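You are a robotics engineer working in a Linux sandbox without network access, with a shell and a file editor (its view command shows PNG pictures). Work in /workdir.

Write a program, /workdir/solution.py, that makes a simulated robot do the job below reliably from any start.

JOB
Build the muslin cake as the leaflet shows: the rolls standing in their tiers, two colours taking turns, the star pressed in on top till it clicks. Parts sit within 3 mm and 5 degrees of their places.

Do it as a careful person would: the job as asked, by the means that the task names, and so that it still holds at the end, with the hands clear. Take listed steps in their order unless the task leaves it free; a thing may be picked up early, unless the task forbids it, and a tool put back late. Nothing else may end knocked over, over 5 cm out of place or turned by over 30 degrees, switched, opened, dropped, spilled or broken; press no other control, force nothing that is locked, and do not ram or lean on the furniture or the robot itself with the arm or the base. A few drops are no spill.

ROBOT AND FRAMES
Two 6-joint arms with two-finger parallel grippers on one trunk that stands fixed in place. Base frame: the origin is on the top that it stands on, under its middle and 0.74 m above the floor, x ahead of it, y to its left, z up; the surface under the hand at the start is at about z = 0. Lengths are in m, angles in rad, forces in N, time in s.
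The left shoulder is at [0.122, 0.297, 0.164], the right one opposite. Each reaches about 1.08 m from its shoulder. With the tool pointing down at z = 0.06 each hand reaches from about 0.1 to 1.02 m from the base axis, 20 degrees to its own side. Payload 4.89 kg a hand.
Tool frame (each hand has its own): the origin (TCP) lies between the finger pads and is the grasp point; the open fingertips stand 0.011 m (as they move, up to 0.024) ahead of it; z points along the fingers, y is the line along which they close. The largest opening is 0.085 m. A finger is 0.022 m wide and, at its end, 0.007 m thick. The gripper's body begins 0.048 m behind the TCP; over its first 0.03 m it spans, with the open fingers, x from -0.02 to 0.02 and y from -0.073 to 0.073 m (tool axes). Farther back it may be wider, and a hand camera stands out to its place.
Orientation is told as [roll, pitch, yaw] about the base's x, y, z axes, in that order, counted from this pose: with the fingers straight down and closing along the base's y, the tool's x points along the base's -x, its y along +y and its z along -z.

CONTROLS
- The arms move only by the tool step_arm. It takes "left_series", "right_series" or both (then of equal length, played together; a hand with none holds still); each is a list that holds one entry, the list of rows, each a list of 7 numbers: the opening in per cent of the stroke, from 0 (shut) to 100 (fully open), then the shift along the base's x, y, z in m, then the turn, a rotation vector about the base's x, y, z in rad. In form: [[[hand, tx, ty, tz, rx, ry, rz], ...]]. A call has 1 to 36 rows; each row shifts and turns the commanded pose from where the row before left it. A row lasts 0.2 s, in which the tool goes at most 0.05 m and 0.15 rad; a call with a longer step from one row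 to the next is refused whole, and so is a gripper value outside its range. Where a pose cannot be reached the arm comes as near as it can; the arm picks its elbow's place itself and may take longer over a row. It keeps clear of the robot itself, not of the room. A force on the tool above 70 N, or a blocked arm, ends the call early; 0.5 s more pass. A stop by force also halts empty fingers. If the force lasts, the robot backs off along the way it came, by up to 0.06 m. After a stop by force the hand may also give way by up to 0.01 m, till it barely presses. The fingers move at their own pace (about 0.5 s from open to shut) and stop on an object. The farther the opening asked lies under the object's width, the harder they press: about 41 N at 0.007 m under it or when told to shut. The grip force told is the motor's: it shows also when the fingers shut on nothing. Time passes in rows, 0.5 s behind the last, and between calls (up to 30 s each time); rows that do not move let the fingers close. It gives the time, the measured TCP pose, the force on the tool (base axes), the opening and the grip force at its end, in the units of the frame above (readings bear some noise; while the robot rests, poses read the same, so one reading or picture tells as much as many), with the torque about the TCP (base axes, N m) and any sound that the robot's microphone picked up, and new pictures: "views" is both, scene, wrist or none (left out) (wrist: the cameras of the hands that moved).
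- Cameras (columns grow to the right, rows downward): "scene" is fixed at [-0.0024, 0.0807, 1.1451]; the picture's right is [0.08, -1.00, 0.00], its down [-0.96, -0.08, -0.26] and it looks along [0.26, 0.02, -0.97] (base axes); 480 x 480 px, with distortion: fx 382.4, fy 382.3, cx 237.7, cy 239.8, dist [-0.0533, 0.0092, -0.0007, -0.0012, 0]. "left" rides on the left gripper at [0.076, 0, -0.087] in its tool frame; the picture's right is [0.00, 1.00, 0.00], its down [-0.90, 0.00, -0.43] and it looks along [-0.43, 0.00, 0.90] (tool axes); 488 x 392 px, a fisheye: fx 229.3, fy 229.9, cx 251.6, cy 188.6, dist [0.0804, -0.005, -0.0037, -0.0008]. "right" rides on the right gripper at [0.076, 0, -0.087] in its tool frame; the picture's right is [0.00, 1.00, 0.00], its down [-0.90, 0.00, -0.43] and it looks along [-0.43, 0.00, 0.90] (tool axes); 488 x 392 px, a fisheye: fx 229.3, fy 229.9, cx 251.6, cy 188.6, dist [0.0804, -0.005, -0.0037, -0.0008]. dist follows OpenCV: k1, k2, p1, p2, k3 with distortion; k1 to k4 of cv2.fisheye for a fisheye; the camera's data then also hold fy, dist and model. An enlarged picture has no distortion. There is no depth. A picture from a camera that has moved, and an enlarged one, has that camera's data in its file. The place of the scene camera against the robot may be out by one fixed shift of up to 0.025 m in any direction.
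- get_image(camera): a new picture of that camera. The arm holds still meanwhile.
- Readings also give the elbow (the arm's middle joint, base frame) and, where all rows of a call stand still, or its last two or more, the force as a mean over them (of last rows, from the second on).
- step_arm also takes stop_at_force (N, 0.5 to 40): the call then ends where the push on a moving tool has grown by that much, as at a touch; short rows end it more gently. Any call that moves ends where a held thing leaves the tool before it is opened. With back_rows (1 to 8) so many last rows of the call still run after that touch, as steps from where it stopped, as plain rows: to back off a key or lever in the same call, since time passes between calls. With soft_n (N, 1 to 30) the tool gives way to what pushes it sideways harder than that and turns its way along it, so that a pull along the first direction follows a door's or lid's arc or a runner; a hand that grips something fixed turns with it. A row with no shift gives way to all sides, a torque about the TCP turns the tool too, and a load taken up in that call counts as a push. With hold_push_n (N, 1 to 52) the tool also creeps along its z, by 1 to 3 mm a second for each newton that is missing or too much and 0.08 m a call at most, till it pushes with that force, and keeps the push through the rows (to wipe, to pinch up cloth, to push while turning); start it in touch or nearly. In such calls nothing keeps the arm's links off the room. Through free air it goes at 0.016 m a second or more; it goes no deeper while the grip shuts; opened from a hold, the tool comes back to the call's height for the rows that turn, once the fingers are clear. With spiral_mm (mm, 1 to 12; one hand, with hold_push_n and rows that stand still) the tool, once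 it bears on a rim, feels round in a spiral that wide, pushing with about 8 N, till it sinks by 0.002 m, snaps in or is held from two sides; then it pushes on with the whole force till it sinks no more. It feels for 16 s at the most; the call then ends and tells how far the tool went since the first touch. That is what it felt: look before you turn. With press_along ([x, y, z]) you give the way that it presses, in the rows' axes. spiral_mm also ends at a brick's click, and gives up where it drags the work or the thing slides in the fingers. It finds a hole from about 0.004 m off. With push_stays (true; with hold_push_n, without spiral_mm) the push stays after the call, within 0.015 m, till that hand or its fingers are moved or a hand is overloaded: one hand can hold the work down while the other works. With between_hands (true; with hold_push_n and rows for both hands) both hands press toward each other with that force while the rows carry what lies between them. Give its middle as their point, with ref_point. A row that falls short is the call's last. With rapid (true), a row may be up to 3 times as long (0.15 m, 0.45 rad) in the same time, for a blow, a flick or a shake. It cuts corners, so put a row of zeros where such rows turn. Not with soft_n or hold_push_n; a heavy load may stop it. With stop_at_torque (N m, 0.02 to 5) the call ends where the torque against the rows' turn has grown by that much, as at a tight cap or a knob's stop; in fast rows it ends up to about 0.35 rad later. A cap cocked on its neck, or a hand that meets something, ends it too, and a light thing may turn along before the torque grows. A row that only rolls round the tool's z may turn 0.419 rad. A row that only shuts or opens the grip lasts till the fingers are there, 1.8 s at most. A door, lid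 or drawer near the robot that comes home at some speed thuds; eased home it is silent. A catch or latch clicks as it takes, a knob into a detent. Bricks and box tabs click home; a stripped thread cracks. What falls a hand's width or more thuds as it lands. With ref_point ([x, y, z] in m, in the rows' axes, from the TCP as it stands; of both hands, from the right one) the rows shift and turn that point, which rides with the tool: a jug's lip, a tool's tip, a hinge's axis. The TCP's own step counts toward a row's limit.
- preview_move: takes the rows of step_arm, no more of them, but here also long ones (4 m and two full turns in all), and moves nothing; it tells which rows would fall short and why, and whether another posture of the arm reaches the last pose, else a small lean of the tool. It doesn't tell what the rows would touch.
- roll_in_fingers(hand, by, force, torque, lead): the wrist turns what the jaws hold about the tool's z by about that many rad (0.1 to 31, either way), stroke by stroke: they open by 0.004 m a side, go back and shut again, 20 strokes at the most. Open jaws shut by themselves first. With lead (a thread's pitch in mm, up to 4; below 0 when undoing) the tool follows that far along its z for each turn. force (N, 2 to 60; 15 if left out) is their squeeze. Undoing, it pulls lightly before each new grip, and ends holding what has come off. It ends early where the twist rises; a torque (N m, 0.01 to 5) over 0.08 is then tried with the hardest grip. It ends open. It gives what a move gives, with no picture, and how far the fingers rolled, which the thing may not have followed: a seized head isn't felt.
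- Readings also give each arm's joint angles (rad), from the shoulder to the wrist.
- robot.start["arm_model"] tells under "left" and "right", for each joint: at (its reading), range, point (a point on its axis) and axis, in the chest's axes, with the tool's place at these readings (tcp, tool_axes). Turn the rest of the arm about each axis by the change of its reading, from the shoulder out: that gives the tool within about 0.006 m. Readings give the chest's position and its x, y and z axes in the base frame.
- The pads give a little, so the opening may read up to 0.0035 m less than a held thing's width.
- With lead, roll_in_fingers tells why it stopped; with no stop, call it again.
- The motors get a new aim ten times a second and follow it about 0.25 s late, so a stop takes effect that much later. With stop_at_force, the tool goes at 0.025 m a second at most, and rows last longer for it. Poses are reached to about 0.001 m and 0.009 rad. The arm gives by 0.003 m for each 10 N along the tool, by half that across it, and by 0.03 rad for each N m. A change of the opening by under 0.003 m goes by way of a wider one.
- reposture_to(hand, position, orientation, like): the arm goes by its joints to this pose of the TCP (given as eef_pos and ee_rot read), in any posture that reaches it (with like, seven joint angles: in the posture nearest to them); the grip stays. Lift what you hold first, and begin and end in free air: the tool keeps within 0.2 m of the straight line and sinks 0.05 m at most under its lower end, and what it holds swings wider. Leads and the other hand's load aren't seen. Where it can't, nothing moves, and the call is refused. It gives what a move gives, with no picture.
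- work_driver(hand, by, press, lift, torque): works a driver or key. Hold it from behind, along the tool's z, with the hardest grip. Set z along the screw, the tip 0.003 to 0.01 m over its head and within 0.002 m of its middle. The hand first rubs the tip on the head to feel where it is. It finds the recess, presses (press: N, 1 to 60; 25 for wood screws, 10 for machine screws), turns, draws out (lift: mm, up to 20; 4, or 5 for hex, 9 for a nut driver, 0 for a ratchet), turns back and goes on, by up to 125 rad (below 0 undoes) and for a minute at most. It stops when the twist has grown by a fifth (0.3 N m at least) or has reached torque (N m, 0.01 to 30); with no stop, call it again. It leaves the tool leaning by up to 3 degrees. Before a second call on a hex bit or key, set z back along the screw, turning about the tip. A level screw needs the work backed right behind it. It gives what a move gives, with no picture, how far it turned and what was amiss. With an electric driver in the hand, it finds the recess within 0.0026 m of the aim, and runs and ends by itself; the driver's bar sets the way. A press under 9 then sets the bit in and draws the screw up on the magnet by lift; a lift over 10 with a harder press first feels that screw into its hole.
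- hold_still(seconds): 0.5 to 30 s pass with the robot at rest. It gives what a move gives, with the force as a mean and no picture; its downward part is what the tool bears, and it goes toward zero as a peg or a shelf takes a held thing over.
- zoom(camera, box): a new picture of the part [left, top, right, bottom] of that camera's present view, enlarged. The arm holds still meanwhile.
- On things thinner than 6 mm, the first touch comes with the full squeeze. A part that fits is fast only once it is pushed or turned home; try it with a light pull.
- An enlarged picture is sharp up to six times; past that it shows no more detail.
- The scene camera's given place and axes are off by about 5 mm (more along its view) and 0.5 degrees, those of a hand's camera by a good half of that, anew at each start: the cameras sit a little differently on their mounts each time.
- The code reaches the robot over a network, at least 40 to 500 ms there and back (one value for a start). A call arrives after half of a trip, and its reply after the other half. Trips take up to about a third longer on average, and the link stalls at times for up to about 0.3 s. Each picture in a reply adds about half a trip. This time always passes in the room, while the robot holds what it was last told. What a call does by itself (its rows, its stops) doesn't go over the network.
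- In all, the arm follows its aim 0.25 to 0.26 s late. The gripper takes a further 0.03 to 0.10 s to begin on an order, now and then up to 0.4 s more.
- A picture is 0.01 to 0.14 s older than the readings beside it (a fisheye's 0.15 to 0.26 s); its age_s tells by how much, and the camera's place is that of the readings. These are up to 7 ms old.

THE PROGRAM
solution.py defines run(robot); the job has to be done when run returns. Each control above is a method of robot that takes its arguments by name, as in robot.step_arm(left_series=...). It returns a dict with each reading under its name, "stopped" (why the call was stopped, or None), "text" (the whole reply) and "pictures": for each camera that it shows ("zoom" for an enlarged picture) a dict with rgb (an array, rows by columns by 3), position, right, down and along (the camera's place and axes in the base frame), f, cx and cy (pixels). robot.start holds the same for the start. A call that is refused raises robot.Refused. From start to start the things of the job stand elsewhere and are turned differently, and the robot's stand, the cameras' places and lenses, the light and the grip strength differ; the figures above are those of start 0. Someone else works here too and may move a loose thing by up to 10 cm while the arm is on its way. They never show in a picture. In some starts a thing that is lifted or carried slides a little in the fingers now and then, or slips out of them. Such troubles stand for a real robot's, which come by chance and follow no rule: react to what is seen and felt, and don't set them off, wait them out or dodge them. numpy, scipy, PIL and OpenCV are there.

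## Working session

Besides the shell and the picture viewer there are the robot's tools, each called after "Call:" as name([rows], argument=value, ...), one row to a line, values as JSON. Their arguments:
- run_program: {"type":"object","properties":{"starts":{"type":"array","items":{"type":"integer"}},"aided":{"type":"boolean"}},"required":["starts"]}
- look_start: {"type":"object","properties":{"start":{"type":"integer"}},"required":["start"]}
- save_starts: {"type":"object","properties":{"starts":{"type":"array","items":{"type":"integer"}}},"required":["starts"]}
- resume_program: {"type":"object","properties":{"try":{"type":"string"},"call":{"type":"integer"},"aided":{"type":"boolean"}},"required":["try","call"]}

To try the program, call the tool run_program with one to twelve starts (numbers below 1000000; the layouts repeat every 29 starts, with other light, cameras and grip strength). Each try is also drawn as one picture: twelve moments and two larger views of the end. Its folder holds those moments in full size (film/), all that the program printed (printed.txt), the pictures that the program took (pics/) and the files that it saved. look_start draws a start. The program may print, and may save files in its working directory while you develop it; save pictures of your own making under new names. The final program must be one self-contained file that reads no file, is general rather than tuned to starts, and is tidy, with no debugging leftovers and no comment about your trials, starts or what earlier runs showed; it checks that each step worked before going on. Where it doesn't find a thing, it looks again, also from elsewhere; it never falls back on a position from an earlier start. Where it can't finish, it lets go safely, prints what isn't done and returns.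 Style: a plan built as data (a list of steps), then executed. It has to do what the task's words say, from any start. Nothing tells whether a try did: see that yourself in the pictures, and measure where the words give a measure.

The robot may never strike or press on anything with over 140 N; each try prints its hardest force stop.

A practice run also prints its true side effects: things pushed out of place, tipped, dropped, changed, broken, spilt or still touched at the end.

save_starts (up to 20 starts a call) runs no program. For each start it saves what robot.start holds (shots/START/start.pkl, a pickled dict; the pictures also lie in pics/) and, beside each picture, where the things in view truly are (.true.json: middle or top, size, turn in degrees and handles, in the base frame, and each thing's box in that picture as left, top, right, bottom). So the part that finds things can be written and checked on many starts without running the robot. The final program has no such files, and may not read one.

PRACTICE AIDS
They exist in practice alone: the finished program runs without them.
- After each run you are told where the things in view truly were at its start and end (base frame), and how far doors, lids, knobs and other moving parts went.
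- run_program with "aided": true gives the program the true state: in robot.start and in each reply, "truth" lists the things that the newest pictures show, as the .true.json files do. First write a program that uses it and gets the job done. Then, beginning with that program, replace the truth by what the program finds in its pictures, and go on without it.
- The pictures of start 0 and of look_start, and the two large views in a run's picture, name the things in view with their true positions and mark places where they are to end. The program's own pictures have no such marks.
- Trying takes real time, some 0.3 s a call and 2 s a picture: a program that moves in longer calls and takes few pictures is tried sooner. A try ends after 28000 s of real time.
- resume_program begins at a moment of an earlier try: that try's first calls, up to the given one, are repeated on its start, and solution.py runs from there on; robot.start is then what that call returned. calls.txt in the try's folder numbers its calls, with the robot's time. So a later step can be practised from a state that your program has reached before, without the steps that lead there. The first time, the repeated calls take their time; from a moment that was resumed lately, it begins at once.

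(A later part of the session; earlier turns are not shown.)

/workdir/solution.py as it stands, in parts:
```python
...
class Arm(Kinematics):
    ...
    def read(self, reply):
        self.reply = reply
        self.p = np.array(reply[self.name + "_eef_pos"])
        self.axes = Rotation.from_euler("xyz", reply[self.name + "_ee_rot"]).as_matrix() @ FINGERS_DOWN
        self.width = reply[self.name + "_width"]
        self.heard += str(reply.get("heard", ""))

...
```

```bash
cd /workdir && awk '/== stand sock 1/{f=1} /== press the star/{f=0} f' runs/035_start104/log.txt | grep -v "fit_roll.*\[.*, .*, 2[0-9][0-9]\.\| pic " | cut -c1-175 | awk '/choose/{skip=1} /fit_tray/{skip=0} !skip' | head -90
```

```text
== stand sock 1 (pink) in the narrow tier clock 1012.5 1093.7 cpu 75 wall 722
  fit_tray <narrow tier [259.1, 28.4, 164.0] ax[0.0, 0.0] s0.00> -> <narrow tier [259.6, 27.8, 164.0] ax[0.0, 0.0] s1.00> 0.1s 
  fit_shifted_roll <pink sock [206.5, 0.6, 249.7] ax[-0.1, 0.2] s0.71> -> <pink sock [206.6, 0.7, 249.7] ax[-0.1, 0.2] s0.83> 0.1s 
    mv 564 r 4 P([230.8, 25.3, 280.3],-2.66,-0.00) err [0.3, 0.2, 0.9] [-2, -2, 2] F [0.0, 0.4, 0.0] w 26.4 G40   
    mv 565 r 4 P([228.3, 25.3, 270.3],-2.66,-0.00) err [-0.0, -0.5, 0.7] [-2, -2, 2] F [0.1, 1.2, -0.3] w 26.4 G39 stop_at_force   
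    mv 566 r 11 P([228.3, 25.3, 243.3],-2.66,-0.00) err [0.1, -0.2, 0.3] [-2, -2, 2] F [-0.4, 0.2, -0.1] w 26.4 G40 stop_at_force soft_n   
    mv 567 r 1 P([231.4, 25.3, 242.0],-2.66,-0.00) err [-0.3, -0.1, 0.1] [2, 7, -6] F [0.1, 0.4, 0.0] w 26.4 G40 stop_at_force   
    mv 568 r 1 P([232.0, 25.3, 242.0],-2.66,-0.00) err [-0.8, -0.2, 0.1] [1, 6, -6] F [0.4, -0.3, 0.4] w 26.4 G40   
    mv 569 r 11 P([232.0, 25.3, 216.2],-2.66,-0.00) err [-0.4, -0.3, 2.3] [1, 6, -6] F [0.0, -0.1, 1.9] w 26.4 G40 stop_at_force soft_n stopped in row 11 (right hand): F  
    mv 570 r 1 P([231.6, 25.0, 218.5],-2.67,-0.01) err [0.0, 0.0, -0.1] [4, 2, 0] F [-0.7, -0.3, 0.9] w 32.7    
    mv 571 r 6 P([231.7, 25.1, 240.5],-2.67,-0.01) err [0.3, 0.5, 0.3] [4, 0, 0] F [0.0, -0.2, 0.7] w 32.7  stop_at_force   
    mv 572 r 3 P([231.9, 25.2, 266.5],-2.67,-0.01) err [0.2, -0.1, 0.7] [4, 0, 0] F [-0.2, -1.1, 0.0] w 32.7    
  fit_roll <pink sock [235.3, 27.7, 168.0] ax[0.0, 0.0] s0.00> -> <pink sock [235.0, 27.3, 168.0] ax[0.0, 0.0] s0.89> 0.0s 
== stand sock 2 (pink) in the narrow tier clock 1012.5 1143.4 cpu 77 wall 756
  fit_tray <narrow tier [259.6, 27.8, 164.0] ax[0.0, 0.0] s0.00> -> <narrow tier [259.6, 28.2, 164.0] ax[0.0, 0.0] s1.00> 0.1s 
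  fit_shifted_roll <pink sock [268.8, -31.9, 250.8] ax[0.1, -0.3] s0.73> -> <pink sock [269.2, -31.5, 250.8] ax[0.1, -0.3] s0.84> 0.1s 
    mv 588 r 4 P([252.3, 1.3, 281.4],-1.41,0.00) err [-0.9, -0.4, 0.1] [6, 1, 3] F [-0.5, -0.6, 0.2] w 26.6 G40   
    mv 589 r 4 P([253.0, -1.6, 271.4],-1.41,0.00) err [-0.6, -0.5, -0.0] [4, 1, 4] F [-0.4, 0.1, 0.2] w 26.6 G40 stop_at_force   
    mv 590 r 11 P([253.0, -1.6, 245.1],-1.41,0.00) err [-0.5, -0.5, -0.1] [6, 1, 4] F [0.4, -0.2, -0.8] w 26.6 G40 stop_at_force soft_n   
    mv 591 r 1 P([252.5, 1.8, 243.1],-1.41,0.00) err [-1.2, 0.7, -0.1] [-4, -3, -4] F [-0.2, 0.3, -0.4] w 26.6 G40 stop_at_force   
    mv 592 r 1 P([253.4, 1.4, 243.1],-1.41,0.00) err [-1.2, 0.2, -0.2] [-3, -2, -4] F [0.1, 0.2, -1.1] w 26.6 G40   
    mv 593 r 11 P([253.4, 1.4, 217.6],-1.41,0.00) err [-0.3, -0.2, 1.7] [-3, -2, -4] F [-0.1, 0.2, 2.7] w 26.6 G40 stop_at_force soft_n   
    mv 594 r 1 P([253.1, 1.2, 219.3],-1.42,-0.00) err [0.0, 0.1, -1.1] [0, -2, 0] F [0.6, -0.5, 0.7] w 32.7    
    mv 595 r 6 P([253.1, 1.2, 240.1],-1.42,-0.00) err [-0.1, 0.2, -1.4] [0, -2, 0] F [0.3, -0.2, 0.3] w 32.7  stop_at_force   
    mv 596 r 3 P([253.1, 1.3, 266.1],-1.42,-0.00) err [0.0, 0.0, -1.1] [0, -2, 0] F [0.2, 1.1, -0.5] w 32.7    
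  fit_roll <pink sock [252.1, 5.1, 168.0] ax[0.0, 0.0] s0.00> -> <pink sock [253.3, 4.7, 168.0] ax[0.0, 0.0] s0.91> 0.0s 
== stand sock 3 (pink) in the narrow tier clock 1012.5 1190.4 cpu 78 wall 785
  fit_tray <narrow tier [259.6, 28.2, 164.0] ax[0.0, 0.0] s0.00> -> <narrow tier [259.8, 28.3, 164.0] ax[0.0, 0.0] s1.00> 0.1s 
  fit_shifted_roll <pink sock [318.8, 18.1, 247.8] ax[-0.1, 0.2] s0.71> -> <pink sock [319.4, 18.3, 248.2] ax[-0.1, 0.2] s0.82> 0.1s 
    mv 611 r 4 P([282.0, 13.2, 279.1],-0.16,-0.00) err [-0.4, 1.1, -0.7] [-3, -2, -1] F [0.0, -0.2, 0.3] w 26.9 G40   
    mv 612 r 4 P([284.9, 12.9, 269.1],-0.16,-0.00) err [-0.3, 0.1, -1.4] [-3, -2, -1] F [0.1, 0.4, -0.6] w 26.9 G40 stop_at_force   
    mv 613 r 10 P([284.9, 12.9, 244.3],-0.16,-0.00) err [-0.4, 0.4, -1.6] [-3, -2, -1] F [-0.4, -0.6, 0.1] w 26.9 G40 stop_at_force soft_n   
    mv 614 r 1 P([281.5, 13.5, 240.8],-0.16,0.00) err [-0.6, -0.6, 0.1] [1, 5, -2] F [0.0, 0.3, -1.1] w 26.9 G40 stop_at_force   
    mv 615 r 1 P([282.3, 14.0, 240.8],-0.16,0.00) err [-0.6, -0.4, -0.3] [1, 5, 0] F [0.0, 0.1, -0.4] w 26.9 G40   
    mv 616 r 11 P([282.3, 14.0, 215.4],-0.16,0.00) err [0.2, -0.8, 1.5] [1, 5, -2] F [0.3, 0.2, -1.0] w 26.9 G40 stop_at_force soft_n stopped in row 11 (right hand): F  
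    mv 617 r 1 P([282.5, 13.2, 216.9],-0.16,0.01) err [0.0, 0.0, 0.0] [0, -2, 2] F [0.0, -0.6, -0.6] w 32.5    
    mv 618 r 7 P([282.6, 13.2, 240.0],-0.16,0.01) err [-0.3, -0.1, -0.3] [0, -2, 2] F [0.1, -0.4, 0.6] w 32.5  stop_at_force   
    mv 619 r 3 P([282.7, 13.2, 266.0],-0.16,0.01) err [-1.0, -1.1, -0.1] [0, -2, 2] F [-0.8, 1.0, -0.8] w 32.5    
  fit_roll <pink sock [279.4, 14.0, 168.0] ax[0.0, 0.0] s0.00> -> <pink sock [279.3, 14.3, 168.0] ax[0.0, 0.0] s0.91> 0.0s 
== stand sock 4 (pink) in the narrow tier clock 1012.5 1230.2 cpu 79 wall 815
  fit_tray <narrow tier [259.8, 28.3, 164.0] ax[0.0, 0.0] s0.00> -> <narrow tier [259.5, 28.4, 164.0] ax[0.0, 0.0] s0.98> 0.1s 
  fit_shifted_roll <pink sock [287.2, 79.9, 250.2] ax[-0.2, 0.1] s0.69> -> <pink sock [287.2, 80.2, 250.2] ax[-0.2, 0.1] s0.87> 0.1s 
    mv 635 r 4 P([281.7, 46.8, 281.0],1.09,-0.00) err [0.1, 0.4, -0.1] [-2, -4, 5] F [0.0, -0.1, 0.5] w 26.9 G40   
    mv 636 r 4 P([282.8, 49.5, 271.0],1.09,-0.00) err [0.4, 0.2, -0.2] [-2, -4, 5] F [0.2, -0.1, -0.8] w 26.9 G40 stop_at_force   
    mv 637 r 11 P([282.8, 49.5, 244.9],1.09,-0.00) err [0.5, 0.1, -0.4] [-2, -4, 5] F [0.4, 0.2, -0.3] w 26.9 G40 stop_at_force soft_n   
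    mv 638 r 1 P([281.2, 46.5, 242.7],1.09,-0.00) err [-0.1, 0.3, -0.0] [2, 4, -6] F [-0.6, 0.4, -0.6] w 26.9 G40 stop_at_force   
    mv 639 r 11 P([281.2, 46.5, 217.0],1.09,-0.00) err [-0.3, 0.4, 1.9] [2, 4, -6] F [-0.2, 0.2, 2.8] w 26.9 G41 stop_at_force soft_n   
    mv 640 r 1 P([280.9, 46.9, 218.9],1.09,-0.00) err [0.3, -0.1, -1.2] [-2, -4, 0] F [-0.1, 0.3, 0.1] w 32.7    
    mv 641 r 6 P([280.9, 46.9, 240.2],1.09,-0.00) err [0.0, -0.1, -0.6] [-2, -4, 0] F [0.6, 0.1, 0.2] w 32.7  stop_at_force   
    mv 642 r 3 P([280.9, 46.8, 266.2],1.09,-0.00) err [0.0, -0.0, -1.4] [-2, -4, 0] F [0.8, 0.0, 0.3] w 32.7    
  fit_roll <pink sock [279.3, 42.5, 168.0] ax[0.0, 0.0] s0.00> -> <pink sock [277.8, 42.4, 168.0] ax[0.0, 0.0] s0.92> 0.0s 
== stand sock 5 (pink) in the narrow tier clock 1012.5 1271.0 cpu 80 wall 847
    mv 645 r 20 P([299.9, -286.0, 550.0],0.00,0.00) err [0.0, 0.5, -0.6] [-2, 3, 3] F [0.1, -0.1, -0.8] w 32.7    
  fit_tray <narrow tier [259.5, 28.4, 164.0] ax[0.0, 0.0] s0.00> -> <narrow tier [259.8, 28.4, 164.0] ax[0.0, 0.0] s0.96> 0.1s 
  fit_shifted_roll <pink sock [239.8, 89.5, 248.3] ax[-0.1, 0.1] s0.72> -> <pink sock [240.0, 89.9, 248.3] ax[-0.1, 0.1] s0.83> 0.1s 
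    mv 661 l 4 P([252.0, 51.4, 285.0],1.88,0.00) err [-0.8, 1.0, -1.2] [-1, -3, -7] F [-0.4, -0.3, -0.4] w 26.5 G40   
    mv 662 l 4 P([251.3, 53.8, 275.0],1.88,0.00) err [-1.1, 1.5, -0.6] [-1, -3, -5] F [0.1, -0.5, -0.2] w 26.5 G40 stop_at_force   
    mv 663 l 1 P([252.1, 52.6, 275.0],1.88,0.00) err [-0.7, 0.7, -1.6] [-1, -3, -5] F [-0.5, -0.1, -0.1] w 26.5 G40   
    mv 664 l 10 P([252.1, 52.6, 250.3],1.88,0.00) err [-0.7, 0.4, -0.9] [-1, -3, -5] F [-0.6, 0.0, -0.1] w 26.5 G40 stop_at_force soft_n   
    mv 665 l 1 P([252.2, 50.9, 246.7],1.88,0.00) err [-0.4, 0.8, -0.4] [-1, -3, 4] F [-0.1, 0.3, -0.7] w 26.5 G40 stop_at_force   
    mv 666 l 1 P([252.5, 50.2, 246.7],1.88,0.00) err [-0.7, 1.6, -0.4] [-1, -3, 4] F [0.0, -0.1, 0.0] w 26.5 G39   
    mv 667 l 1 P([252.7, 49.6, 246.7],1.88,0.00) err [-0.7, 0.9, -0.3] [0, -2, 2] F [-0.4, -0.4, 0.3] w 26.5 G41   
    mv 668 l 5 P([252.7, 49.6, 237.3],1.88,0.00) err [-0.1, 1.0, 0.0] [0, -2, 4] F [0.2, -0.2, -0.1] w 26.5 G40 stop_at_force soft_n   
    mv 669 l 1 P([252.6, 50.6, 237.3],1.89,0.00) err [0.0, 0.0, 0.0] [1, -2, 0] F [0.5, -0.6, -0.2] w 32.5    
    mv 670 l 6 P([252.6, 50.6, 254.5],1.89,0.00) err [0.3, -0.0, 0.3] [1, -2, 0] F [0.7, 0.4, -0.9] w 32.5  stop_at_force   
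    mv 671 l 3 P([252.6, 50.7, 280.5],1.89,0.00) err [-0.9, -0.8, 0.2] [1, -2, -2] F [0.8, -0.4, 0.3] w 32.5    
  fit_roll <pink sock [252.3, 51.6, 168.0] ax[0.0, 0.0] s0.00> -> <pink sock [254.1, 52.9, 168.0] ax[0.0, 0.0] s0.90> 0.0s 
```

```bash
cd /workdir && cat build.sh && ./build.sh solution.py && wc -l solution.py && diff -r src src_034 && echo same && python3 -c "import ast;ast.parse(open('solution.py').read())" && sed -n 1,400p solution.py
```

```text
#!/bin/sh
cd /workdir && cat src/*.py > ${1:-lib.py}
2163 solution.py
same
"""Builds the muslin cake of the leaflet with two arms and their hand cameras."""
import itertools
from collections import Counter, namedtuple
from contextlib import suppress
from dataclasses import dataclass, replace
from functools import cache, cached_property

import cv2
import numpy as np
from scipy.ndimage import map_coordinates
from scipy.optimize import least_squares, minimize
from scipy.spatial.transform import Rotation
from scipy.stats.qmc import Halton

# ----------------------------------------------------------------- geometry

UP = np.array([0.0, 0.0, 1.0])
FINGERS_DOWN = np.diag([-1.0, 1.0, -1.0])


class Setback(Exception):
    """Something did not go as meant; a new look at the place is due before the next try."""

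    def __init__(self, reason, place=None):
        super().__init__(reason)
        self.place = place


def wrap(angle):
    return (angle + np.pi) % (2 * np.pi) - np.pi


def heading(angle):
    return np.array([np.cos(angle), np.sin(angle), 0.0])


def bearing(vector):
    return np.arctan2(vector[1], vector[0])


def apart(a, b):
    """Distance in the plane of the table."""
    return np.hypot(a[0] - b[0], a[1] - b[1])


def turn(rotvec):
    return cv2.Rodrigues(np.asarray(rotvec, float))[0]


def turn_between(old, new):
    return Rotation.from_matrix(new @ old.T).as_rotvec()


def across(axis):
    """Two directions square to an axis and to each other."""
    first = np.cross([0.0, 1.0, 0.0] if abs(axis[2]) > 0.7 else UP, axis)
    first /= np.linalg.norm(first)
    return first, np.cross(axis, first)


def circle(centre, radius, axis=UP, count=90):
    angle = np.linspace(0, 2 * np.pi, count, endpoint=False)[:, None]
    u, v = across(axis)
    return centre + radius * (np.cos(angle) * u + np.sin(angle) * v)


def search_pattern(step):
    """Shifts that cover the plane round a point, the smallest first."""
    shifts = [step * (a * heading(0) + b * heading(np.pi / 3)) for a in range(-3, 4) for b in range(-3, 4)]
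    return sorted(shifts, key=np.linalg.norm)[:31]


class Pose(namedtuple("Pose", "p yaw lean", defaults=(0.0,))):
    """Tool pose: fingers down, leaned about the closing line, then turned about the vertical."""

    @property
    def axes(self):
        c, s, cl, sl = np.cos(self.yaw), np.sin(self.yaw), np.cos(self.lean), np.sin(self.lean)
        return np.array([[-c * cl, -s, -c * sl], [-s * cl, c, -s * sl], [sl, 0.0, -cl]])

    def shifted(self, by):
        return self._replace(p=self.p + by)

    def backed(self, by):
        return self.shifted(-by * self.axes[:, 2])

    def at_height(self, z):
        return self._replace(p=np.array([self.p[0], self.p[1], z]))


def pose_with(local, world, yaw, lean=0.0):
    """The pose that brings a point of the tool frame to a point of the room."""
    return Pose(np.asarray(world) - Pose(0, yaw, lean).axes @ local, yaw, lean)


# ---------------------------------------------------------------- the robot

STROKE = 0.0853
CAMERA = np.array([0.076, 0.0, -0.087])
CAMERA_DIP = 0.445
UPPER_ARM, FOREARM, SIDESTEP, WRIST, HAND = 0.425, 0.392, 0.134, 0.1, 0.242
UNDER_SHOULDER = 0.077
# The robot does not bring a TCP nearer than this to the axis of either arm's foot.
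FOOT_GUARD = 0.122
WIDE_BERTH, NARROW_BERTH, LINK_BERTH = 0.022, 0.0015, 0.023


def fingertip(opening):
    """How far the fingertips stand ahead of the TCP."""
    return np.sqrt(0.0572 ** 2 - (opening / 2 - 0.005) ** 2) - 0.033


def balls(a, b, radius, count):
    """A rod as a row of balls (x, y, z, radius)."""
    a, b = np.asarray(a, float), np.asarray(b, float)
    return np.c_[a + np.linspace(0, 1, count)[:, None] * (b - a), np.full(count, radius)]


@cache
def hand_balls(opening):
    """Gripper and camera in the tool frame."""
    half, tip = opening / 2, fingertip(opening)
    rods = [balls([0, 0, -0.088], [0, 0, -0.14], 0.04, 3),
            balls([0.04, 0, -0.11], [0.082, 0, -0.1], 0.024, 3)]
    for s in (-1, 1):
        for x in (-0.0075, 0.0, 0.0075):
            rods.append(balls([x, s * (half + 0.0035), tip - 0.0035],
                              [x, s * (half + 0.0035), tip - 0.034], 0.004, 4))
        for x in (-0.004, 0.004):
            rods.append(balls([x, s * (half + 0.0075), tip - 0.013],
                              [x, s * (half + 0.0075), tip - 0.034], 0.007, 3))
        rods.append(balls([0, s * (half + 0.014), tip - 0.05],
                          [0, s * (0.045 + half / 3), -0.068], 0.016, 3))
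    return np.vstack(rods)


def carried(local, pose):
    return np.c_[pose.p + local[:, :3] @ pose.axes.T, local[:, 3]]


def ball_gap(a, b):
    distance = np.linalg.norm(a[:, None, :3] - b[None, :, :3], axis=2)
    return (distance - a[:, None, 3] - b[None, :, 3]).min()


def pillar_gap(a, pillars):
    """Least gap between balls and upright cylinders (x, y, radius, top)."""
    out = np.hypot(a[:, None, 0] - pillars[:, 0], a[:, None, 1] - pillars[:, 1]) - pillars[:, 2]
    over = a[:, None, 2] - pillars[:, 3]
    return (np.hypot(np.maximum(out, 0), np.maximum(over, 0)) - a[:, None, 3]).min()


MAST = np.vstack([balls([0, 0, 0.01], [0, 0, 0.1], 0.052, 4),
                  balls([0.045, 0, 0.11], [-0.11, 0, 0.11], 0.036, 6),
                  balls([-0.01, 0, 0.14], [-0.28, 0, 1.0], 0.03, 24)])


class Kinematics:
    """One arm in its working posture: elbow up, hand beyond the wrist."""

    def __init__(self, start, name):
        self.side = 1.0 if name == "right" else -1.0
        self.base = np.add(start["chest position"], start["arm_model"][name]["point"][0])
        self.limits = np.array(start["arm_model"][name]["range"])
        self.column = balls(self.base * [1, 1, 0.1], self.base, 0.066, 4)

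    def facing(self, p):
        """Bearing of the arm's plane when the wrist is over p."""
        offset = np.arcsin(SIDESTEP / max(apart(p, self.base), SIDESTEP))
        return bearing(p - self.base) - self.side * offset

    def facing_in(self, pose):
        return wrap(self.facing(pose.p - HAND * pose.axes[:, 2]))

    def shoulder(self, facing):
        """The shoulder's housing, which stands out sideways low over the table."""
        aside = self.side * heading(facing + np.pi / 2)
        return balls(self.base + 0.07 * aside, self.base + 0.15 * aside, 0.064, 3)

    def swivel(self, start, pillars):
        """How far the arm can turn either way from a bearing before its shoulder comes near these pillars."""
        pillars, ends = np.reshape(pillars, (-1, 4)), [-np.pi, np.pi]
        pillars = pillars[np.hypot(*(pillars[:, :2] - self.base[:2]).T) - pillars[:, 2] < 0.214 + LINK_BERTH]
        for end, step in enumerate((-0.03, 0.03)) if len(pillars) else ():
            facing, least = start, min(LINK_BERTH, pillar_gap(self.shoulder(start), pillars) - 0.0005)
            while abs(facing) < np.pi and pillar_gap(self.shoulder(facing + step), pillars) > least:
                facing += step
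            ends[end] = facing + step / 3
        return ends

    def ahead(self, facing, reach, z):
        """The point that lies so far out along the arm's plane."""
        aside = self.side * SIDESTEP * heading(facing + np.pi / 2)
        return self.base * [1, 1, 0] + reach * heading(facing) + aside + z * UP

    def cramped(self, pose):
        """Whether the arm cannot rise far from this pose."""
        return self.links(pose.shifted(0.2 * UP)) is None

    def links(self, pose):
        """Balls round the arm (near links, far links), or None where it cannot take the pose."""
        flank, _, along = pose.axes.T
        last = pose.p - HAND * along
        if apart(last, self.base) < SIDESTEP + 0.03:
            return None
        facing = wrap(self.facing(last))
        out, aside = heading(facing), self.side * heading(facing + np.pi / 2)
        pitch = np.arctan2(-along @ out, -along[2])
        forward = np.cos(pitch) * out - np.sin(pitch) * UP
        wrist = last - WRIST * forward - 0.127 * aside
        r, h = (wrist - self.base) @ out, wrist[2] - self.base[2]
        bend = (r * r + h * h - UPPER_ARM ** 2 - FOREARM ** 2) / (2 * UPPER_ARM * FOREARM)
        if not -0.955 < bend < 0.96 or abs(along @ aside) > 0.9:
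            return None
        bend = np.arccos(bend)
        lift = np.arctan2(r, h) - np.arctan2(FOREARM * np.sin(bend), UPPER_ARM + FOREARM * np.cos(bend))
        roll = np.arctan2(self.side * flank @ np.cross(along, forward), -flank @ forward)
        joints = np.array([self.side * facing, lift, bend, lift + bend - pitch, -roll])
        low, high = self.limits[[0, 1, 3, 4, 6]].T
        if (joints < low + 0.08).any() or (joints > high - 0.08).any():
            return None
        elbow = self.base + UPPER_ARM * (np.sin(lift) * out + np.cos(lift) * UP)
        near = np.vstack([self.shoulder(facing), balls(self.base + 0.138 * aside, elbow + 0.138 * aside, 0.056, 9)[1:]])
        far = np.vstack([balls(wrist - 0.02 * aside, wrist + 0.127 * aside, 0.044, 4),
                         balls(last - 0.12 * forward, last, 0.044, 4),
                         balls(last - 0.02 * along, last + 0.1 * along, 0.044, 4),
                         balls(elbow + 0.15 * aside, elbow, 0.062, 4),
                         balls(elbow, wrist, 0.046, 9)[1:-1]])
        return near, far


# ---------------------------------------------------------------- the parts

Roll = namedtuple("Roll", "name radius height grip_depth")
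Tray = namedtuple("Tray", "name radius height floor rim_in rim_out rim_top post post_top grip_depth")
Star = namedtuple("Star", "name radius height middle notch thickness span peg rest droop grip_depth point_depth")

MUSLIN = Roll("muslin", 0.022, 0.075, 0.024)
CLOTH = Roll("face cloth", 0.0165, 0.058, 0.022)
SOCK = Roll("sock", 0.0135, 0.044, 0.017)
BOARD = Tray("board", 0.096, 0.118, 0.024, 0.0685, 0.0715, 0.056, 0.0225, 0.1005, 0.024)
WIDE = Tray("wide tier", 0.0555, 0.0805, 0.0042, 0.052, 0.055, 0.03, 0.017, 0.0635, 0.024)
NARROW = Tray("narrow tier", 0.0425, 0.05, 0.004, 0.0388, 0.0418, 0.0247, 0.01, 0.05, 0.024)
STAR = Star("star", 0.0253, 0.079, 0.0536, 0.0135, 0.01, 0.048, 0.013, 0.0066, 0.065, 0.038, 0.0284)
# Radius, lower and upper end of the star's peg, collar and stalk.
STEM = [(0.005, 0.0, 0.013), (0.009, 0.013, 0.017), (0.0038, 0.017, 0.04)]

KIT = [(BOARD, "wood", 1), (WIDE, "wood", 1), (NARROW, "wood", 1), (STAR, "gold", 1),
       (MUSLIN, "blue", 3), (MUSLIN, "white", 3), (CLOTH, "yellow", 3), (CLOTH, "green", 3),
       (SOCK, "pink", 5)]


@dataclass(eq=False)
class Thing:
    """A part in the room: the middle of its foot, the way its axis points and, of the star, the way its plate runs."""
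    shape: tuple
    colour: str
    foot: np.ndarray
    axis: np.ndarray
    score: float = 0.0
    side: tuple = (1.0, 0.0, 0.0)
    sure: bool = False

    def __str__(self):
        return f"{self.colour} {self.shape.name}" if isinstance(self.shape, Roll) else self.shape.name

    def along(self, height):
        return self.foot + height * self.axis

    @property
    def middle(self):
        return self.along(STAR.middle if self.shape is STAR else self.shape.height / 2)

    @property
    def top(self):
        return self.along(self.shape.height)

    @property
    def upright(self):
        return self.axis[2] > 0.99

    @property
    def tall(self):
        return self.top[2] > UNDER_SHOULDER

    @property
    def kind(self):
        return self.shape, self.colour

    def moved(self, by):
        return replace(self, foot=self.foot + by)

    def laid(self, angle):
        """The part lying on the table with its top towards this bearing. The star's collar props its foot up."""
        rest, droop = (STAR.rest, STAR.droop) if self.shape is STAR else (self.shape.radius, 0.0)
        laid = replace(self, axis=heading(angle) * np.cos(droop) - UP * np.sin(droop), side=heading(angle + np.pi / 2))
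        return laid.moved(self.middle * [1, 1, 0] + rest * UP - laid.middle)

    def propped(self, angle, tilt):
        """The tray standing on the edge of its floor, tilted towards this bearing."""
        axis = heading(angle) * np.sin(tilt) + UP * np.cos(tilt)
        foot = self.along(self.shape.rim_top) - self.shape.rim_top * axis
        return replace(self, foot=foot * [1, 1, 0] + self.shape.radius * np.sin(tilt) * UP, axis=axis)

    def stood(self):
        """The part standing on the table where it is."""
        return replace(self, foot=self.middle * [1, 1, 0], axis=UP)

    def overlaps(self, other):
        """Whether it cannot be here if the other is there. A tray may have fallen on a roll."""
        may_rest = isinstance(self.shape, Tray) and isinstance(other.shape, Roll)
        return apart(self.middle, other.middle) < 0.8 * (self.shape.radius + other.shape.radius) and not may_rest

    def drums(self):
        """The cylinders (radius, top) that it is made of, from its foot up."""
        shape = self.shape
        if isinstance(shape, Tray):
            return [(shape.radius, shape.floor), (shape.rim_out, shape.rim_top),
                    (shape.post, shape.post_top), (0.005, shape.height)]
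        return [(shape.radius, shape.height)]

    def balls(self):
        """Its surface, roughly."""
        centres = np.vstack([circle(self.along(height), radius - 0.009, self.axis, 10)
                             for radius, top in self.drums()[:3] for height in (0.009, top - 0.009)])
        return np.c_[centres, np.full(len(centres), 0.01)]

    def seen_from(self, p, axes):
        """The same part in the frame that has this origin and these axes."""
        return replace(self, foot=(self.foot - p) @ axes, axis=self.axis @ axes, side=self.side @ axes)

    def held_in(self, p, axes):
        """The part, told in the frame that has this origin and these axes, as it stands in the room."""
        return replace(self, foot=p + axes @ self.foot, axis=axes @ self.axis, side=axes @ self.side)

    def pillars(self):
        """Upright cylinders (x, y, radius, top) that contain it."""
        shape = self.shape
        if self.upright:
            return [[*self.middle[:2], radius, self.foot[2] + top] for radius, top in self.drums()]
        points = [self.along(share * shape.height) for share in (0.2, 0.5, 0.8)]
        return [[x, y, shape.radius + 0.002, z + shape.radius] for x, y, z in points]


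# ----------------------------------------------------------------- pictures

# Hue angle, strength and spread of each colour in the plane of log colour ratios.
HUES = {"blue": (-2.21, 0.58, 0.35), "green": (2.64, 0.41, 0.4), "pink": (0.15, 0.45, 0.45),
        "yellow": (1.42, 1.0, 0.2), "gold": (1.34, 1.0, 0.2), "wood": (1.14, 0.5, 0.2)}


def blur(image, sigma):
    return cv2.GaussianBlur(image, (0, 0), sigma)


class View:
    """A picture with its camera. mount corrects the camera's place, tint its colour cast;
    the robot's balls and the parts given may hide what lies behind them."""

    def __init__(self, picture, mount=np.zeros(6), tint=np.ones(3), robot=(), parts=()):
        self.picture, self.tint, self.robot, self.parts = picture, tint, robot, parts
        self.rgb = picture["rgb"]
        given = np.column_stack([picture["right"], picture["down"], picture["along"]])
        self.centre = picture["position"] + given @ mount[:3]
        self.axes = given @ turn(mount[3:])
        self.focal = np.array([picture["f"], picture.get("fy", picture["f"])])
        self.middle = np.array([picture["cx"], picture["cy"]])
        self.fisheye = picture.get("model") == "fisheye"

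    def pixels(self, points):
        q = (np.asarray(points) - self.centre) @ self.axes
        if not self.fisheye:
            return self.middle + self.focal * q[..., :2] / np.maximum(q[..., 2:], 1e-3)
        r = np.hypot(q[..., 0], q[..., 1])[..., None] + 1e-9
        angle = np.minimum(np.arctan2(r, q[..., 2:]), 1.5)
        angle = angle * np.polyval([*self.picture["dist"][::-1], 1], angle * angle)
        return self.middle + self.focal * q[..., :2] * angle / r

    def sample(self, image, points):
        """The image's values where these points show; beyond its edge the edge goes on."""
        uv = self.pixels(points)
        return map_coordinates(image, [uv[..., 1], uv[..., 0]], order=1, mode="nearest")

    def metres_per_pixel(self, point):
        return np.linalg.norm(point - self.centre) / self.focal[0]

    @cached_property
    def depth(self):
        """How far each pixel sees before something hides the rest."""
        height, width = self.rgb.shape[:2]
        depth = np.full((height, width), 9.0, np.float32)
        if self.fisheye:
            v, u = np.mgrid[:height, :width]
            depth[np.hypot(u - self.middle[0], v - self.middle[1]) > 1.06 * self.focal[0]] = 0
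        lumps = []
        for *centre, radius in self.robot:
            ray = centre - self.centre
            distance = np.linalg.norm(ray)
            if ray @ self.axes[:, 2] > 0.2 * distance and distance > 1.3 * radius:
                radius = radius / np.sqrt(1 - (radius / distance) ** 2) + 0.002
```

Call:
run_program(starts=[20,21,22,23,24,25], aided=false)

```text
start 20: the program ran to its end; ended at 1252 s after 737 calls; force stops 0; side effects: none; picture: runs/037_start20/film.png
truly, at the start (base frame, m): cake board middle [0.324, -0.015, 0.059], turned -88.0 degrees; rolled muslin middle [0.472, -0.081, 0.038], turned -76.0 degrees; rolled muslin middle [0.393, 0.42, 0.038], turned 165.0 degrees; rolled muslin middle [0.318, 0.282, 0.038], turned -110.0 degrees; rolled muslin middle [0.31, 0.167, 0.038], turned -82.0 degrees; rolled muslin middle [0.171, 0.117, 0.038], turned -92.0 degrees; rolled muslin middle [0.154, 0.212, 0.038], turned -38.0 degrees; wide cake tier middle [0.454, 0.205, 0.04], turned -92.0 degrees; rolled face cloth middle [0.468, 0.06, 0.029], turned -65.0 degrees; rolled face cloth middle [0.35, -0.495, 0.029], turned -161.0 degrees; rolled face cloth middle [0.176, -0.201, 0.029], turned -21.0 degrees; rolled face cloth middle [0.142, -0.28, 0.017], turned -24.0 degrees; rolled face cloth middle [0.457, -0.342, 0.029], turned -169.0 degrees; rolled face cloth middle [0.133, 0.004, 0.029], turned -74.0 degrees; narrow cake tier middle [0.475, -0.188, 0.025], turned -87.0 degrees; rolled sock middle [0.307, -0.327, 0.022], turned -58.0 degrees
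truly, at the end (base frame, m): cake board middle [0.324, -0.015, 0.059], turned -88.0 degrees; rolled muslin middle [0.28, -0.015, 0.062], turned -94.0 degrees; rolled muslin middle [0.302, -0.054, 0.062], turned -84.0 degrees; rolled muslin middle [0.347, -0.055, 0.062], turned -94.0 degrees; rolled muslin middle [0.369, -0.015, 0.062], turned -41.0 degrees; wide cake tier middle [0.325, -0.015, 0.141], turned -92.0 degrees; rolled face cloth middle [0.291, -0.016, 0.134], turned -68.0 degrees; rolled face cloth middle [0.358, -0.015, 0.134], turned -164.0 degrees; rolled face cloth middle [0.342, -0.045, 0.134], turned -23.0 degrees; rolled face cloth middle [0.308, 0.014, 0.134], turned 64.0 degrees; rolled face cloth middle [0.341, 0.015, 0.134], turned -172.0 degrees; rolled face cloth middle [0.309, -0.045, 0.134], turned -16.0 degrees; narrow cake tier middle [0.324, -0.015, 0.189], turned -87.0 degrees; rolled sock middle [0.344, -0.001, 0.19], turned -56.0 degrees; rolled sock middle [0.343, -0.029, 0.19], turned 37.0 degrees; rolled sock middle [0.317, -0.038, 0.19], turned -74.0 degrees
The cake is built.

start 21: the program ran to its end; ended at 1187 s after 674 calls; force stops 0; side effects: none; picture: runs/037_start21/film.png
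truly, at the start (base frame, m): cake board middle [0.32, 0.07, 0.059], turned -90.0 degrees; rolled muslin middle [0.488, 0.11, 0.038], turned -145.0 degrees; rolled muslin middle [0.117, 0.12, 0.038], turned 90.0 degrees; rolled muslin middle [0.303, 0.444, 0.038], turned 12.0 degrees; rolled muslin middle [0.376, 0.519, 0.038], turned 6.0 degrees; rolled muslin middle [0.278, 0.242, 0.038], turned -10.0 degrees; rolled muslin middle [0.187, 0.534, 0.038], turned 50.0 degrees; wide cake tier middle [0.431, 0.296, 0.04], turned 103.0 degrees; rolled face cloth middle [0.162, -0.021, 0.029], turned -178.0 degrees; rolled face cloth middle [0.292, -0.078, 0.029], turned -78.0 degrees; rolled face cloth middle [0.404, -0.126, 0.029], turned -177.0 degrees; rolled face cloth middle [0.382, -0.269, 0.029], turned -42.0 degrees; rolled face cloth middle [0.053, -0.227, 0.029], turned 104.0 degrees; rolled face cloth middle [0.229, -0.346, 0.029], turned -30.0 degrees; narrow cake tier middle [0.477, 0.004, 0.025], turned 95.0 degrees; rolled sock middle [0.528, -0.233, 0.022], turned 108.0 degrees
truly, at the end (base frame, m): cake board middle [0.32, 0.07, 0.059], turned -90.0 degrees; rolled muslin middle [0.276, 0.069, 0.062], turned -148.0 degrees; rolled muslin middle [0.298, 0.03, 0.062], turned 87.0 degrees; rolled muslin middle [0.341, 0.109, 0.062], turned 8.0 degrees; rolled muslin middle [0.365, 0.07, 0.062], turned 3.0 degrees; rolled muslin middle [0.343, 0.031, 0.062], turned -20.0 degrees; rolled muslin middle [0.297, 0.109, 0.062], turned 41.0 degrees; wide cake tier middle [0.32, 0.07, 0.141], turned 102.0 degrees; rolled face cloth middle [0.286, 0.068, 0.134], turned 180.0 degrees; rolled face cloth middle [0.304, 0.04, 0.134], turned -51.0 degrees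; rolled face cloth middle [0.338, 0.04, 0.134], turned -180.0 degrees; rolled face cloth middle [0.354, 0.07, 0.134], turned -45.0 degrees; rolled face cloth middle [0.337, 0.1, 0.134], turned 131.0 degrees; rolled face cloth middle [0.301, 0.101, 0.134], turned -47.0 degrees; narrow cake tier middle [0.32, 0.071, 0.189], turned 95.0 degrees; rolled sock middle [0.339, 0.084, 0.19], turned 111.0 degrees
The cake is built.

start 22: the program ran to its end; ended at 1227 s after 775 calls; force stops 0; side effects: none; picture: runs/037_start22/film.png
truly, at the start (base frame, m): cake board middle [0.316, 0.483, 0.059], turned -91.0 degrees; rolled muslin middle [0.168, 0.59, 0.038], turned -155.0 degrees; rolled muslin middle [0.071, 0.685, 0.038], turned 149.0 degrees; rolled muslin middle [0.224, 0.729, 0.038], turned -160.0 degrees; rolled muslin middle [0.34, 0.819, 0.038], turned 101.0 degrees; rolled muslin middle [0.249, 0.65, 0.038], turned 169.0 degrees; rolled muslin middle [0.349, 0.667, 0.038], turned 138.0 degrees; wide cake tier middle [0.469, 0.717, 0.04], turned -173.0 degrees; rolled face cloth middle [0.306, 0.259, 0.029], turned -5.0 degrees; rolled face cloth middle [0.104, 0.089, 0.029], turned -157.0 degrees; rolled face cloth middle [0.382, 0.152, 0.029], turned -103.0 degrees; rolled face cloth middle [0.351, 0.329, 0.029], turned 106.0 degrees; rolled face cloth middle [0.19, 0.275, 0.029], turned 7.0 degrees; rolled face cloth middle [0.464, 0.26, 0.029], turned 11.0 degrees; narrow cake tier middle [0.48, 0.405, 0.025], turned 76.0 degrees; rolled sock middle [0.499, 0.181, 0.022], turned 175.0 degrees
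truly, at the end (base frame, m): cake board middle [0.317, 0.483, 0.059], turned -91.0 degrees; rolled muslin middle [0.324, 0.528, 0.062], turned 150.0 degrees; rolled muslin middle [0.308, 0.438, 0.062], turned -158.0 degrees; rolled muslin middle [0.351, 0.454, 0.062], turned 140.0 degrees; wide cake tier middle [0.317, 0.483, 0.141], turned -173.0 degrees; rolled face cloth middle [0.311, 0.45, 0.134], turned -3.0 degrees; rolled face cloth middle [0.286, 0.471, 0.134], turned -148.0 degrees; rolled face cloth middle [0.291, 0.506, 0.134], turned -71.0 degrees; rolled face cloth middle [0.344, 0.462, 0.134], turned 108.0 degrees; rolled face cloth middle [0.323, 0.517, 0.134], turned 13.0 degrees; narrow cake tier middle [0.317, 0.483, 0.189], turned 76.0 degrees; rolled sock middle [0.306, 0.506, 0.19], turned -178.0 degrees; rolled sock middle [0.335, 0.5, 0.19], turned -166.0 degrees; rolled sock middle [0.339, 0.472, 0.19], turned -14.0 degrees; rolled sock middle [0.293, 0.48, 0.19], turned 7.0 degrees; rolled sock middle [0.312, 0.459, 0.19], turned -41.0 degrees
The cake is built.

start 23: the program ran to its end; ended at 1009 s after 659 calls; force stops 0; side effects: none; picture: runs/037_start23/film.png
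truly, at the start (base frame, m): cake board middle [0.324, 0.06, 0.059], turned -88.0 degrees; rolled muslin middle [0.499, 0.009, 0.038], turned -84.0 degrees; rolled muslin middle [0.146, 0.113, 0.038], turned -164.0 degrees; rolled muslin middle [0.485, 0.082, 0.038], turned 164.0 degrees; rolled muslin middle [0.153, 0.256, 0.038], turned 105.0 degrees; rolled muslin middle [0.353, 0.507, 0.038], turned -70.0 degrees; rolled muslin middle [0.219, 0.448, 0.038], turned -41.0 degrees; wide cake tier middle [0.337, 0.27, 0.04], turned -61.0 degrees; rolled face cloth middle [0.344, -0.189, 0.029], turned 106.0 degrees; rolled face cloth middle [0.181, -0.221, 0.029], turned -172.0 degrees; rolled face cloth middle [0.129, -0.157, 0.029], turned 75.0 degrees; rolled face cloth middle [0.395, -0.249, 0.029], turned 4.0 degrees; rolled face cloth middle [0.166, -0.347, 0.029], turned 134.0 degrees; rolled face cloth middle [0.257, -0.304, 0.029], turned 97.0 degrees; narrow cake tier middle [0.489, -0.29, 0.025], turned -2.0 degrees; rolled sock middle [0.428, -0.079, 0.022], turned 65.0 degrees
truly, at the end (base frame, m): cake board middle [0.323, 0.06, 0.059], turned -88.0 degrees; rolled muslin middle [0.345, 0.021, 0.062], turned -88.0 degrees; rolled muslin middle [0.301, 0.021, 0.062], turned -167.0 degrees; rolled muslin middle [0.279, 0.06, 0.062], turned -123.0 degrees; rolled muslin middle [0.368, 0.059, 0.062], turned 102.0 degrees; rolled muslin middle [0.3, 0.099, 0.062], turned 19.0 degrees; wide cake tier middle [0.323, 0.06, 0.141], turned -61.0 degrees; rolled face cloth middle [0.288, 0.059, 0.134], turned 103.0 degrees; rolled face cloth middle [0.306, 0.03, 0.134], turned -174.0 degrees; rolled face cloth middle [0.34, 0.03, 0.134], turned 71.0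 degrees; rolled face cloth middle [0.357, 0.06, 0.134], turned 1.0 degrees; rolled face cloth middle [0.339, 0.089, 0.134], turned 98.0 degrees; rolled face cloth middle [0.305, 0.089, 0.134], turned 97.0 degrees; narrow cake tier middle [0.323, 0.061, 0.189], turned -2.0 degrees; rolled sock middle [0.315, 0.038, 0.19], turned 75.0 degrees; rolled sock middle [0.342, 0.075, 0.19], turned 20.0 degrees
The cake is built.

start 24: the program ran to its end; ended at 1227 s after 661 calls; force stops 0; side effects: none; picture: runs/037_start24/film.png
truly, at the start (base frame, m): cake board middle [0.301, -0.017, 0.059], turned -89.0 degrees; rolled muslin middle [0.252, 0.16, 0.038], turned -117.0 degrees; rolled muslin middle [0.353, 0.278, 0.038], turned -116.0 degrees; rolled muslin middle [0.408, 0.409, 0.038], turned 68.0 degrees; rolled muslin middle [0.267, 0.3, 0.038], turned -48.0 degrees; rolled muslin middle [0.452, 0.042, 0.038], turned 47.0 degrees; wide cake tier middle [0.468, 0.16, 0.04], turned -99.0 degrees; rolled face cloth middle [0.35, -0.159, 0.029], turned -77.0 degrees; rolled face cloth middle [0.166, -0.304, 0.029], turned -58.0 degrees; rolled face cloth middle [0.297, -0.396, 0.029], turned 95.0 degrees; rolled face cloth middle [0.427, -0.398, 0.029], turned 75.0 degrees; rolled face cloth middle [0.519, -0.246, 0.029], turned 90.0 degrees; narrow cake tier middle [0.486, -0.099, 0.025], turned -156.0 degrees; rolled sock middle [0.231, -0.174, 0.022], turned -2.0 degrees; rolled sock middle [0.463, -0.195, 0.022], turned 65.0 degrees; rolled sock middle [0.327, -0.283, 0.022], turned 115.0 degrees
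truly, at the end (base frame, m): cake board middle [0.301, -0.017, 0.059], turned -89.0 degrees; rolled muslin middle [0.255, -0.017, 0.062], turned 32.0 degrees; rolled muslin middle [0.346, -0.016, 0.062], turned -120.0 degrees; rolled muslin middle [0.324, 0.022, 0.062], turned -115.0 degrees; rolled muslin middle [0.278, 0.022, 0.062], turned 66.0 degrees; rolled muslin middle [0.325, -0.056, 0.062], turned -51.0 degrees; rolled muslin middle [0.278, -0.056, 0.062], turned 45.0 degrees; wide cake tier middle [0.301, -0.017, 0.141], turned -99.0 degrees; rolled face cloth middle [0.268, -0.017, 0.134], turned -79.0 degrees; rolled face cloth middle [0.335, -0.017, 0.134], turned 72.0 degrees; rolled face cloth middle [0.318, -0.047, 0.134], turned 89.0 degrees; rolled face cloth middle [0.284, -0.046, 0.134], turned -11.0 degrees; narrow cake tier middle [0.301, -0.017, 0.189], turned -156.0 degrees; rolled sock middle [0.277, -0.018, 0.19], turned -5.0 degrees; rolled sock middle [0.294, -0.04, 0.19], turned 74.0 degrees; rolled sock middle [0.321, -0.003, 0.19], turned 177.0 degrees
stand muslin 1 (blue) in the board: the blue muslin is not where it was
The cake is built.

start 25: the program ran to its end; ended at 1421 s after 804 calls; force stops 0; side effects: none; picture: runs/037_start25/film.png
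truly, at the start (base frame, m): cake board middle [0.279, 0.293, 0.059], turned 0.0 degrees; rolled muslin middle [0.391, 0.582, 0.038], turned 39.0 degrees; rolled muslin middle [0.216, 0.447, 0.038], turned 84.0 degrees; rolled muslin middle [0.225, 0.556, 0.038], turned 81.0 degrees; rolled muslin middle [0.098, 0.72, 0.038], turned -88.0 degrees; rolled muslin middle [0.404, 0.478, 0.038], turned -167.0 degrees; rolled muslin middle [0.153, 0.618, 0.038], turned -158.0 degrees; wide cake tier middle [0.527, 0.62, 0.04], turned 10.0 degrees; rolled face cloth middle [0.402, -0.129, 0.029], turned 171.0 degrees; rolled face cloth middle [0.185, 0.006, 0.029], turned 119.0 degrees; rolled face cloth middle [0.076, -0.127, 0.029], turned 70.0 degrees; rolled face cloth middle [0.248, 0.099, 0.029], turned -118.0 degrees; rolled face cloth middle [0.255, 0.017, 0.029], turned -26.0 degrees; rolled face cloth middle [0.116, 0.248, 0.029], turned 74.0 degrees; narrow cake tier middle [0.445, 0.227, 0.025], turned -174.0 degrees; rolled sock middle [0.132, 0.137, 0.022], turned 40.0 degrees
truly, at the end (base frame, m): cake board middle [0.279, 0.293, 0.059], turned 0.0 degrees; rolled muslin middle [0.301, 0.254, 0.062], turned 37.0 degrees; rolled muslin middle [0.257, 0.332, 0.062], turned 111.0 degrees; rolled muslin middle [0.301, 0.332, 0.062], turned 77.0 degrees; rolled muslin middle [0.235, 0.293, 0.062], turned -169.0 degrees; rolled muslin middle [0.324, 0.293, 0.062], turned -165.0 degrees; wide cake tier middle [0.279, 0.294, 0.141], turned 9.0 degrees; rolled face cloth middle [0.262, 0.322, 0.134], turned 132.0 degrees; rolled face cloth middle [0.296, 0.323, 0.134], turned 67.0 degrees; rolled face cloth middle [0.313, 0.294, 0.134], turned -120.0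 degrees; rolled face cloth middle [0.245, 0.294, 0.134], turned -29.0 degrees; narrow cake tier middle [0.279, 0.294, 0.189], turned -174.0 degrees; rolled sock middle [0.272, 0.271, 0.19], turned 49.0 degrees; rolled sock middle [0.298, 0.28, 0.19], turned -127.0 degrees; rolled sock middle [0.271, 0.317, 0.19], turned -61.0 degrees; rolled sock middle [0.297, 0.309, 0.19], turned 20.0 degrees
move the parts that the cake would cut off: the white muslin is not where it was
The cake is built.
```

```bash
cd /workdir && ls runs | tail -8 && cat ends.py && python3 ends.py runs/037_start2* ; ls -la pics/a.png
```

```text
036_start126
036_start128
037_start20
037_start21
037_start22
037_start23
037_start24
037_start25
# last hand-camera zoom and last film frame of each run
import sys,glob
from PIL import Image
R=sys.argv[1:]; W=300; M=Image.new('RGB',(W*len(R),2*W))
for k,r in enumerate(R):
    M.paste(Image.open(sorted(glob.glob(f'runs/{r}/film/*.png'))[-1]).convert('RGB').resize((W,W),Image.LANCZOS),(k*W,0))
    P=sorted(glob.glob(f'runs/{r}/pics/*.png'),key=lambda f:int(f.split('/')[-1].split('_')[0]))
    M.paste(Image.open(P[-3]).convert('RGB').resize((W,W),Image.LANCZOS),(k*W,W))
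M.save('pics/a.png')
-rw-r--r-- 1 agent agent 845209 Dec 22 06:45 pics/a.pngTraceback (most recent call last):
  File "/workdir/ends.py", line 6, in <module>
    M.paste(Image.open(sorted(glob.glob(f'runs/{r}/film/*.png'))[-1]).convert('RGB').resize((W,W),Image.LANCZOS),(k*W,0))
                       ~~~~~~~~~~~~~~~~~~~~~~~~~~~~~~~~~~~~~~~~~^^^^
IndexError: list index out of range
```

```bash
cd /workdir && python3 ends.py 037_start20 037_start21 037_start22 037_start23 037_start24 037_start25; ls -la pics/a.png; for s in 20 21 22 23 24 25; do echo == $s; cat runs/037_start$s/printed.txt; ls runs/037_start$s; done
```

```text
-rw-r--r-- 1 agent agent 1208227 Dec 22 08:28 pics/a.png
== 20
The cake is built.
calls.txt
film
film.png
pics
printed.txt
solution.py
== 21
The cake is built.
calls.txt
film
film.png
pics
printed.txt
solution.py
== 22
The cake is built.
calls.txt
film
film.png
pics
printed.txt
solution.py
== 23
The cake is built.
calls.txt
film
film.png
pics
printed.txt
solution.py
== 24
stand muslin 1 (blue) in the board: the blue muslin is not where it was
The cake is built.
calls.txt
film
film.png
pics
printed.txt
solution.py
== 25
move the parts that the cake would cut off: the white muslin is not where it was
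The cake is built.
calls.txt
film
film.png
pics
printed.txt
solution.py
```

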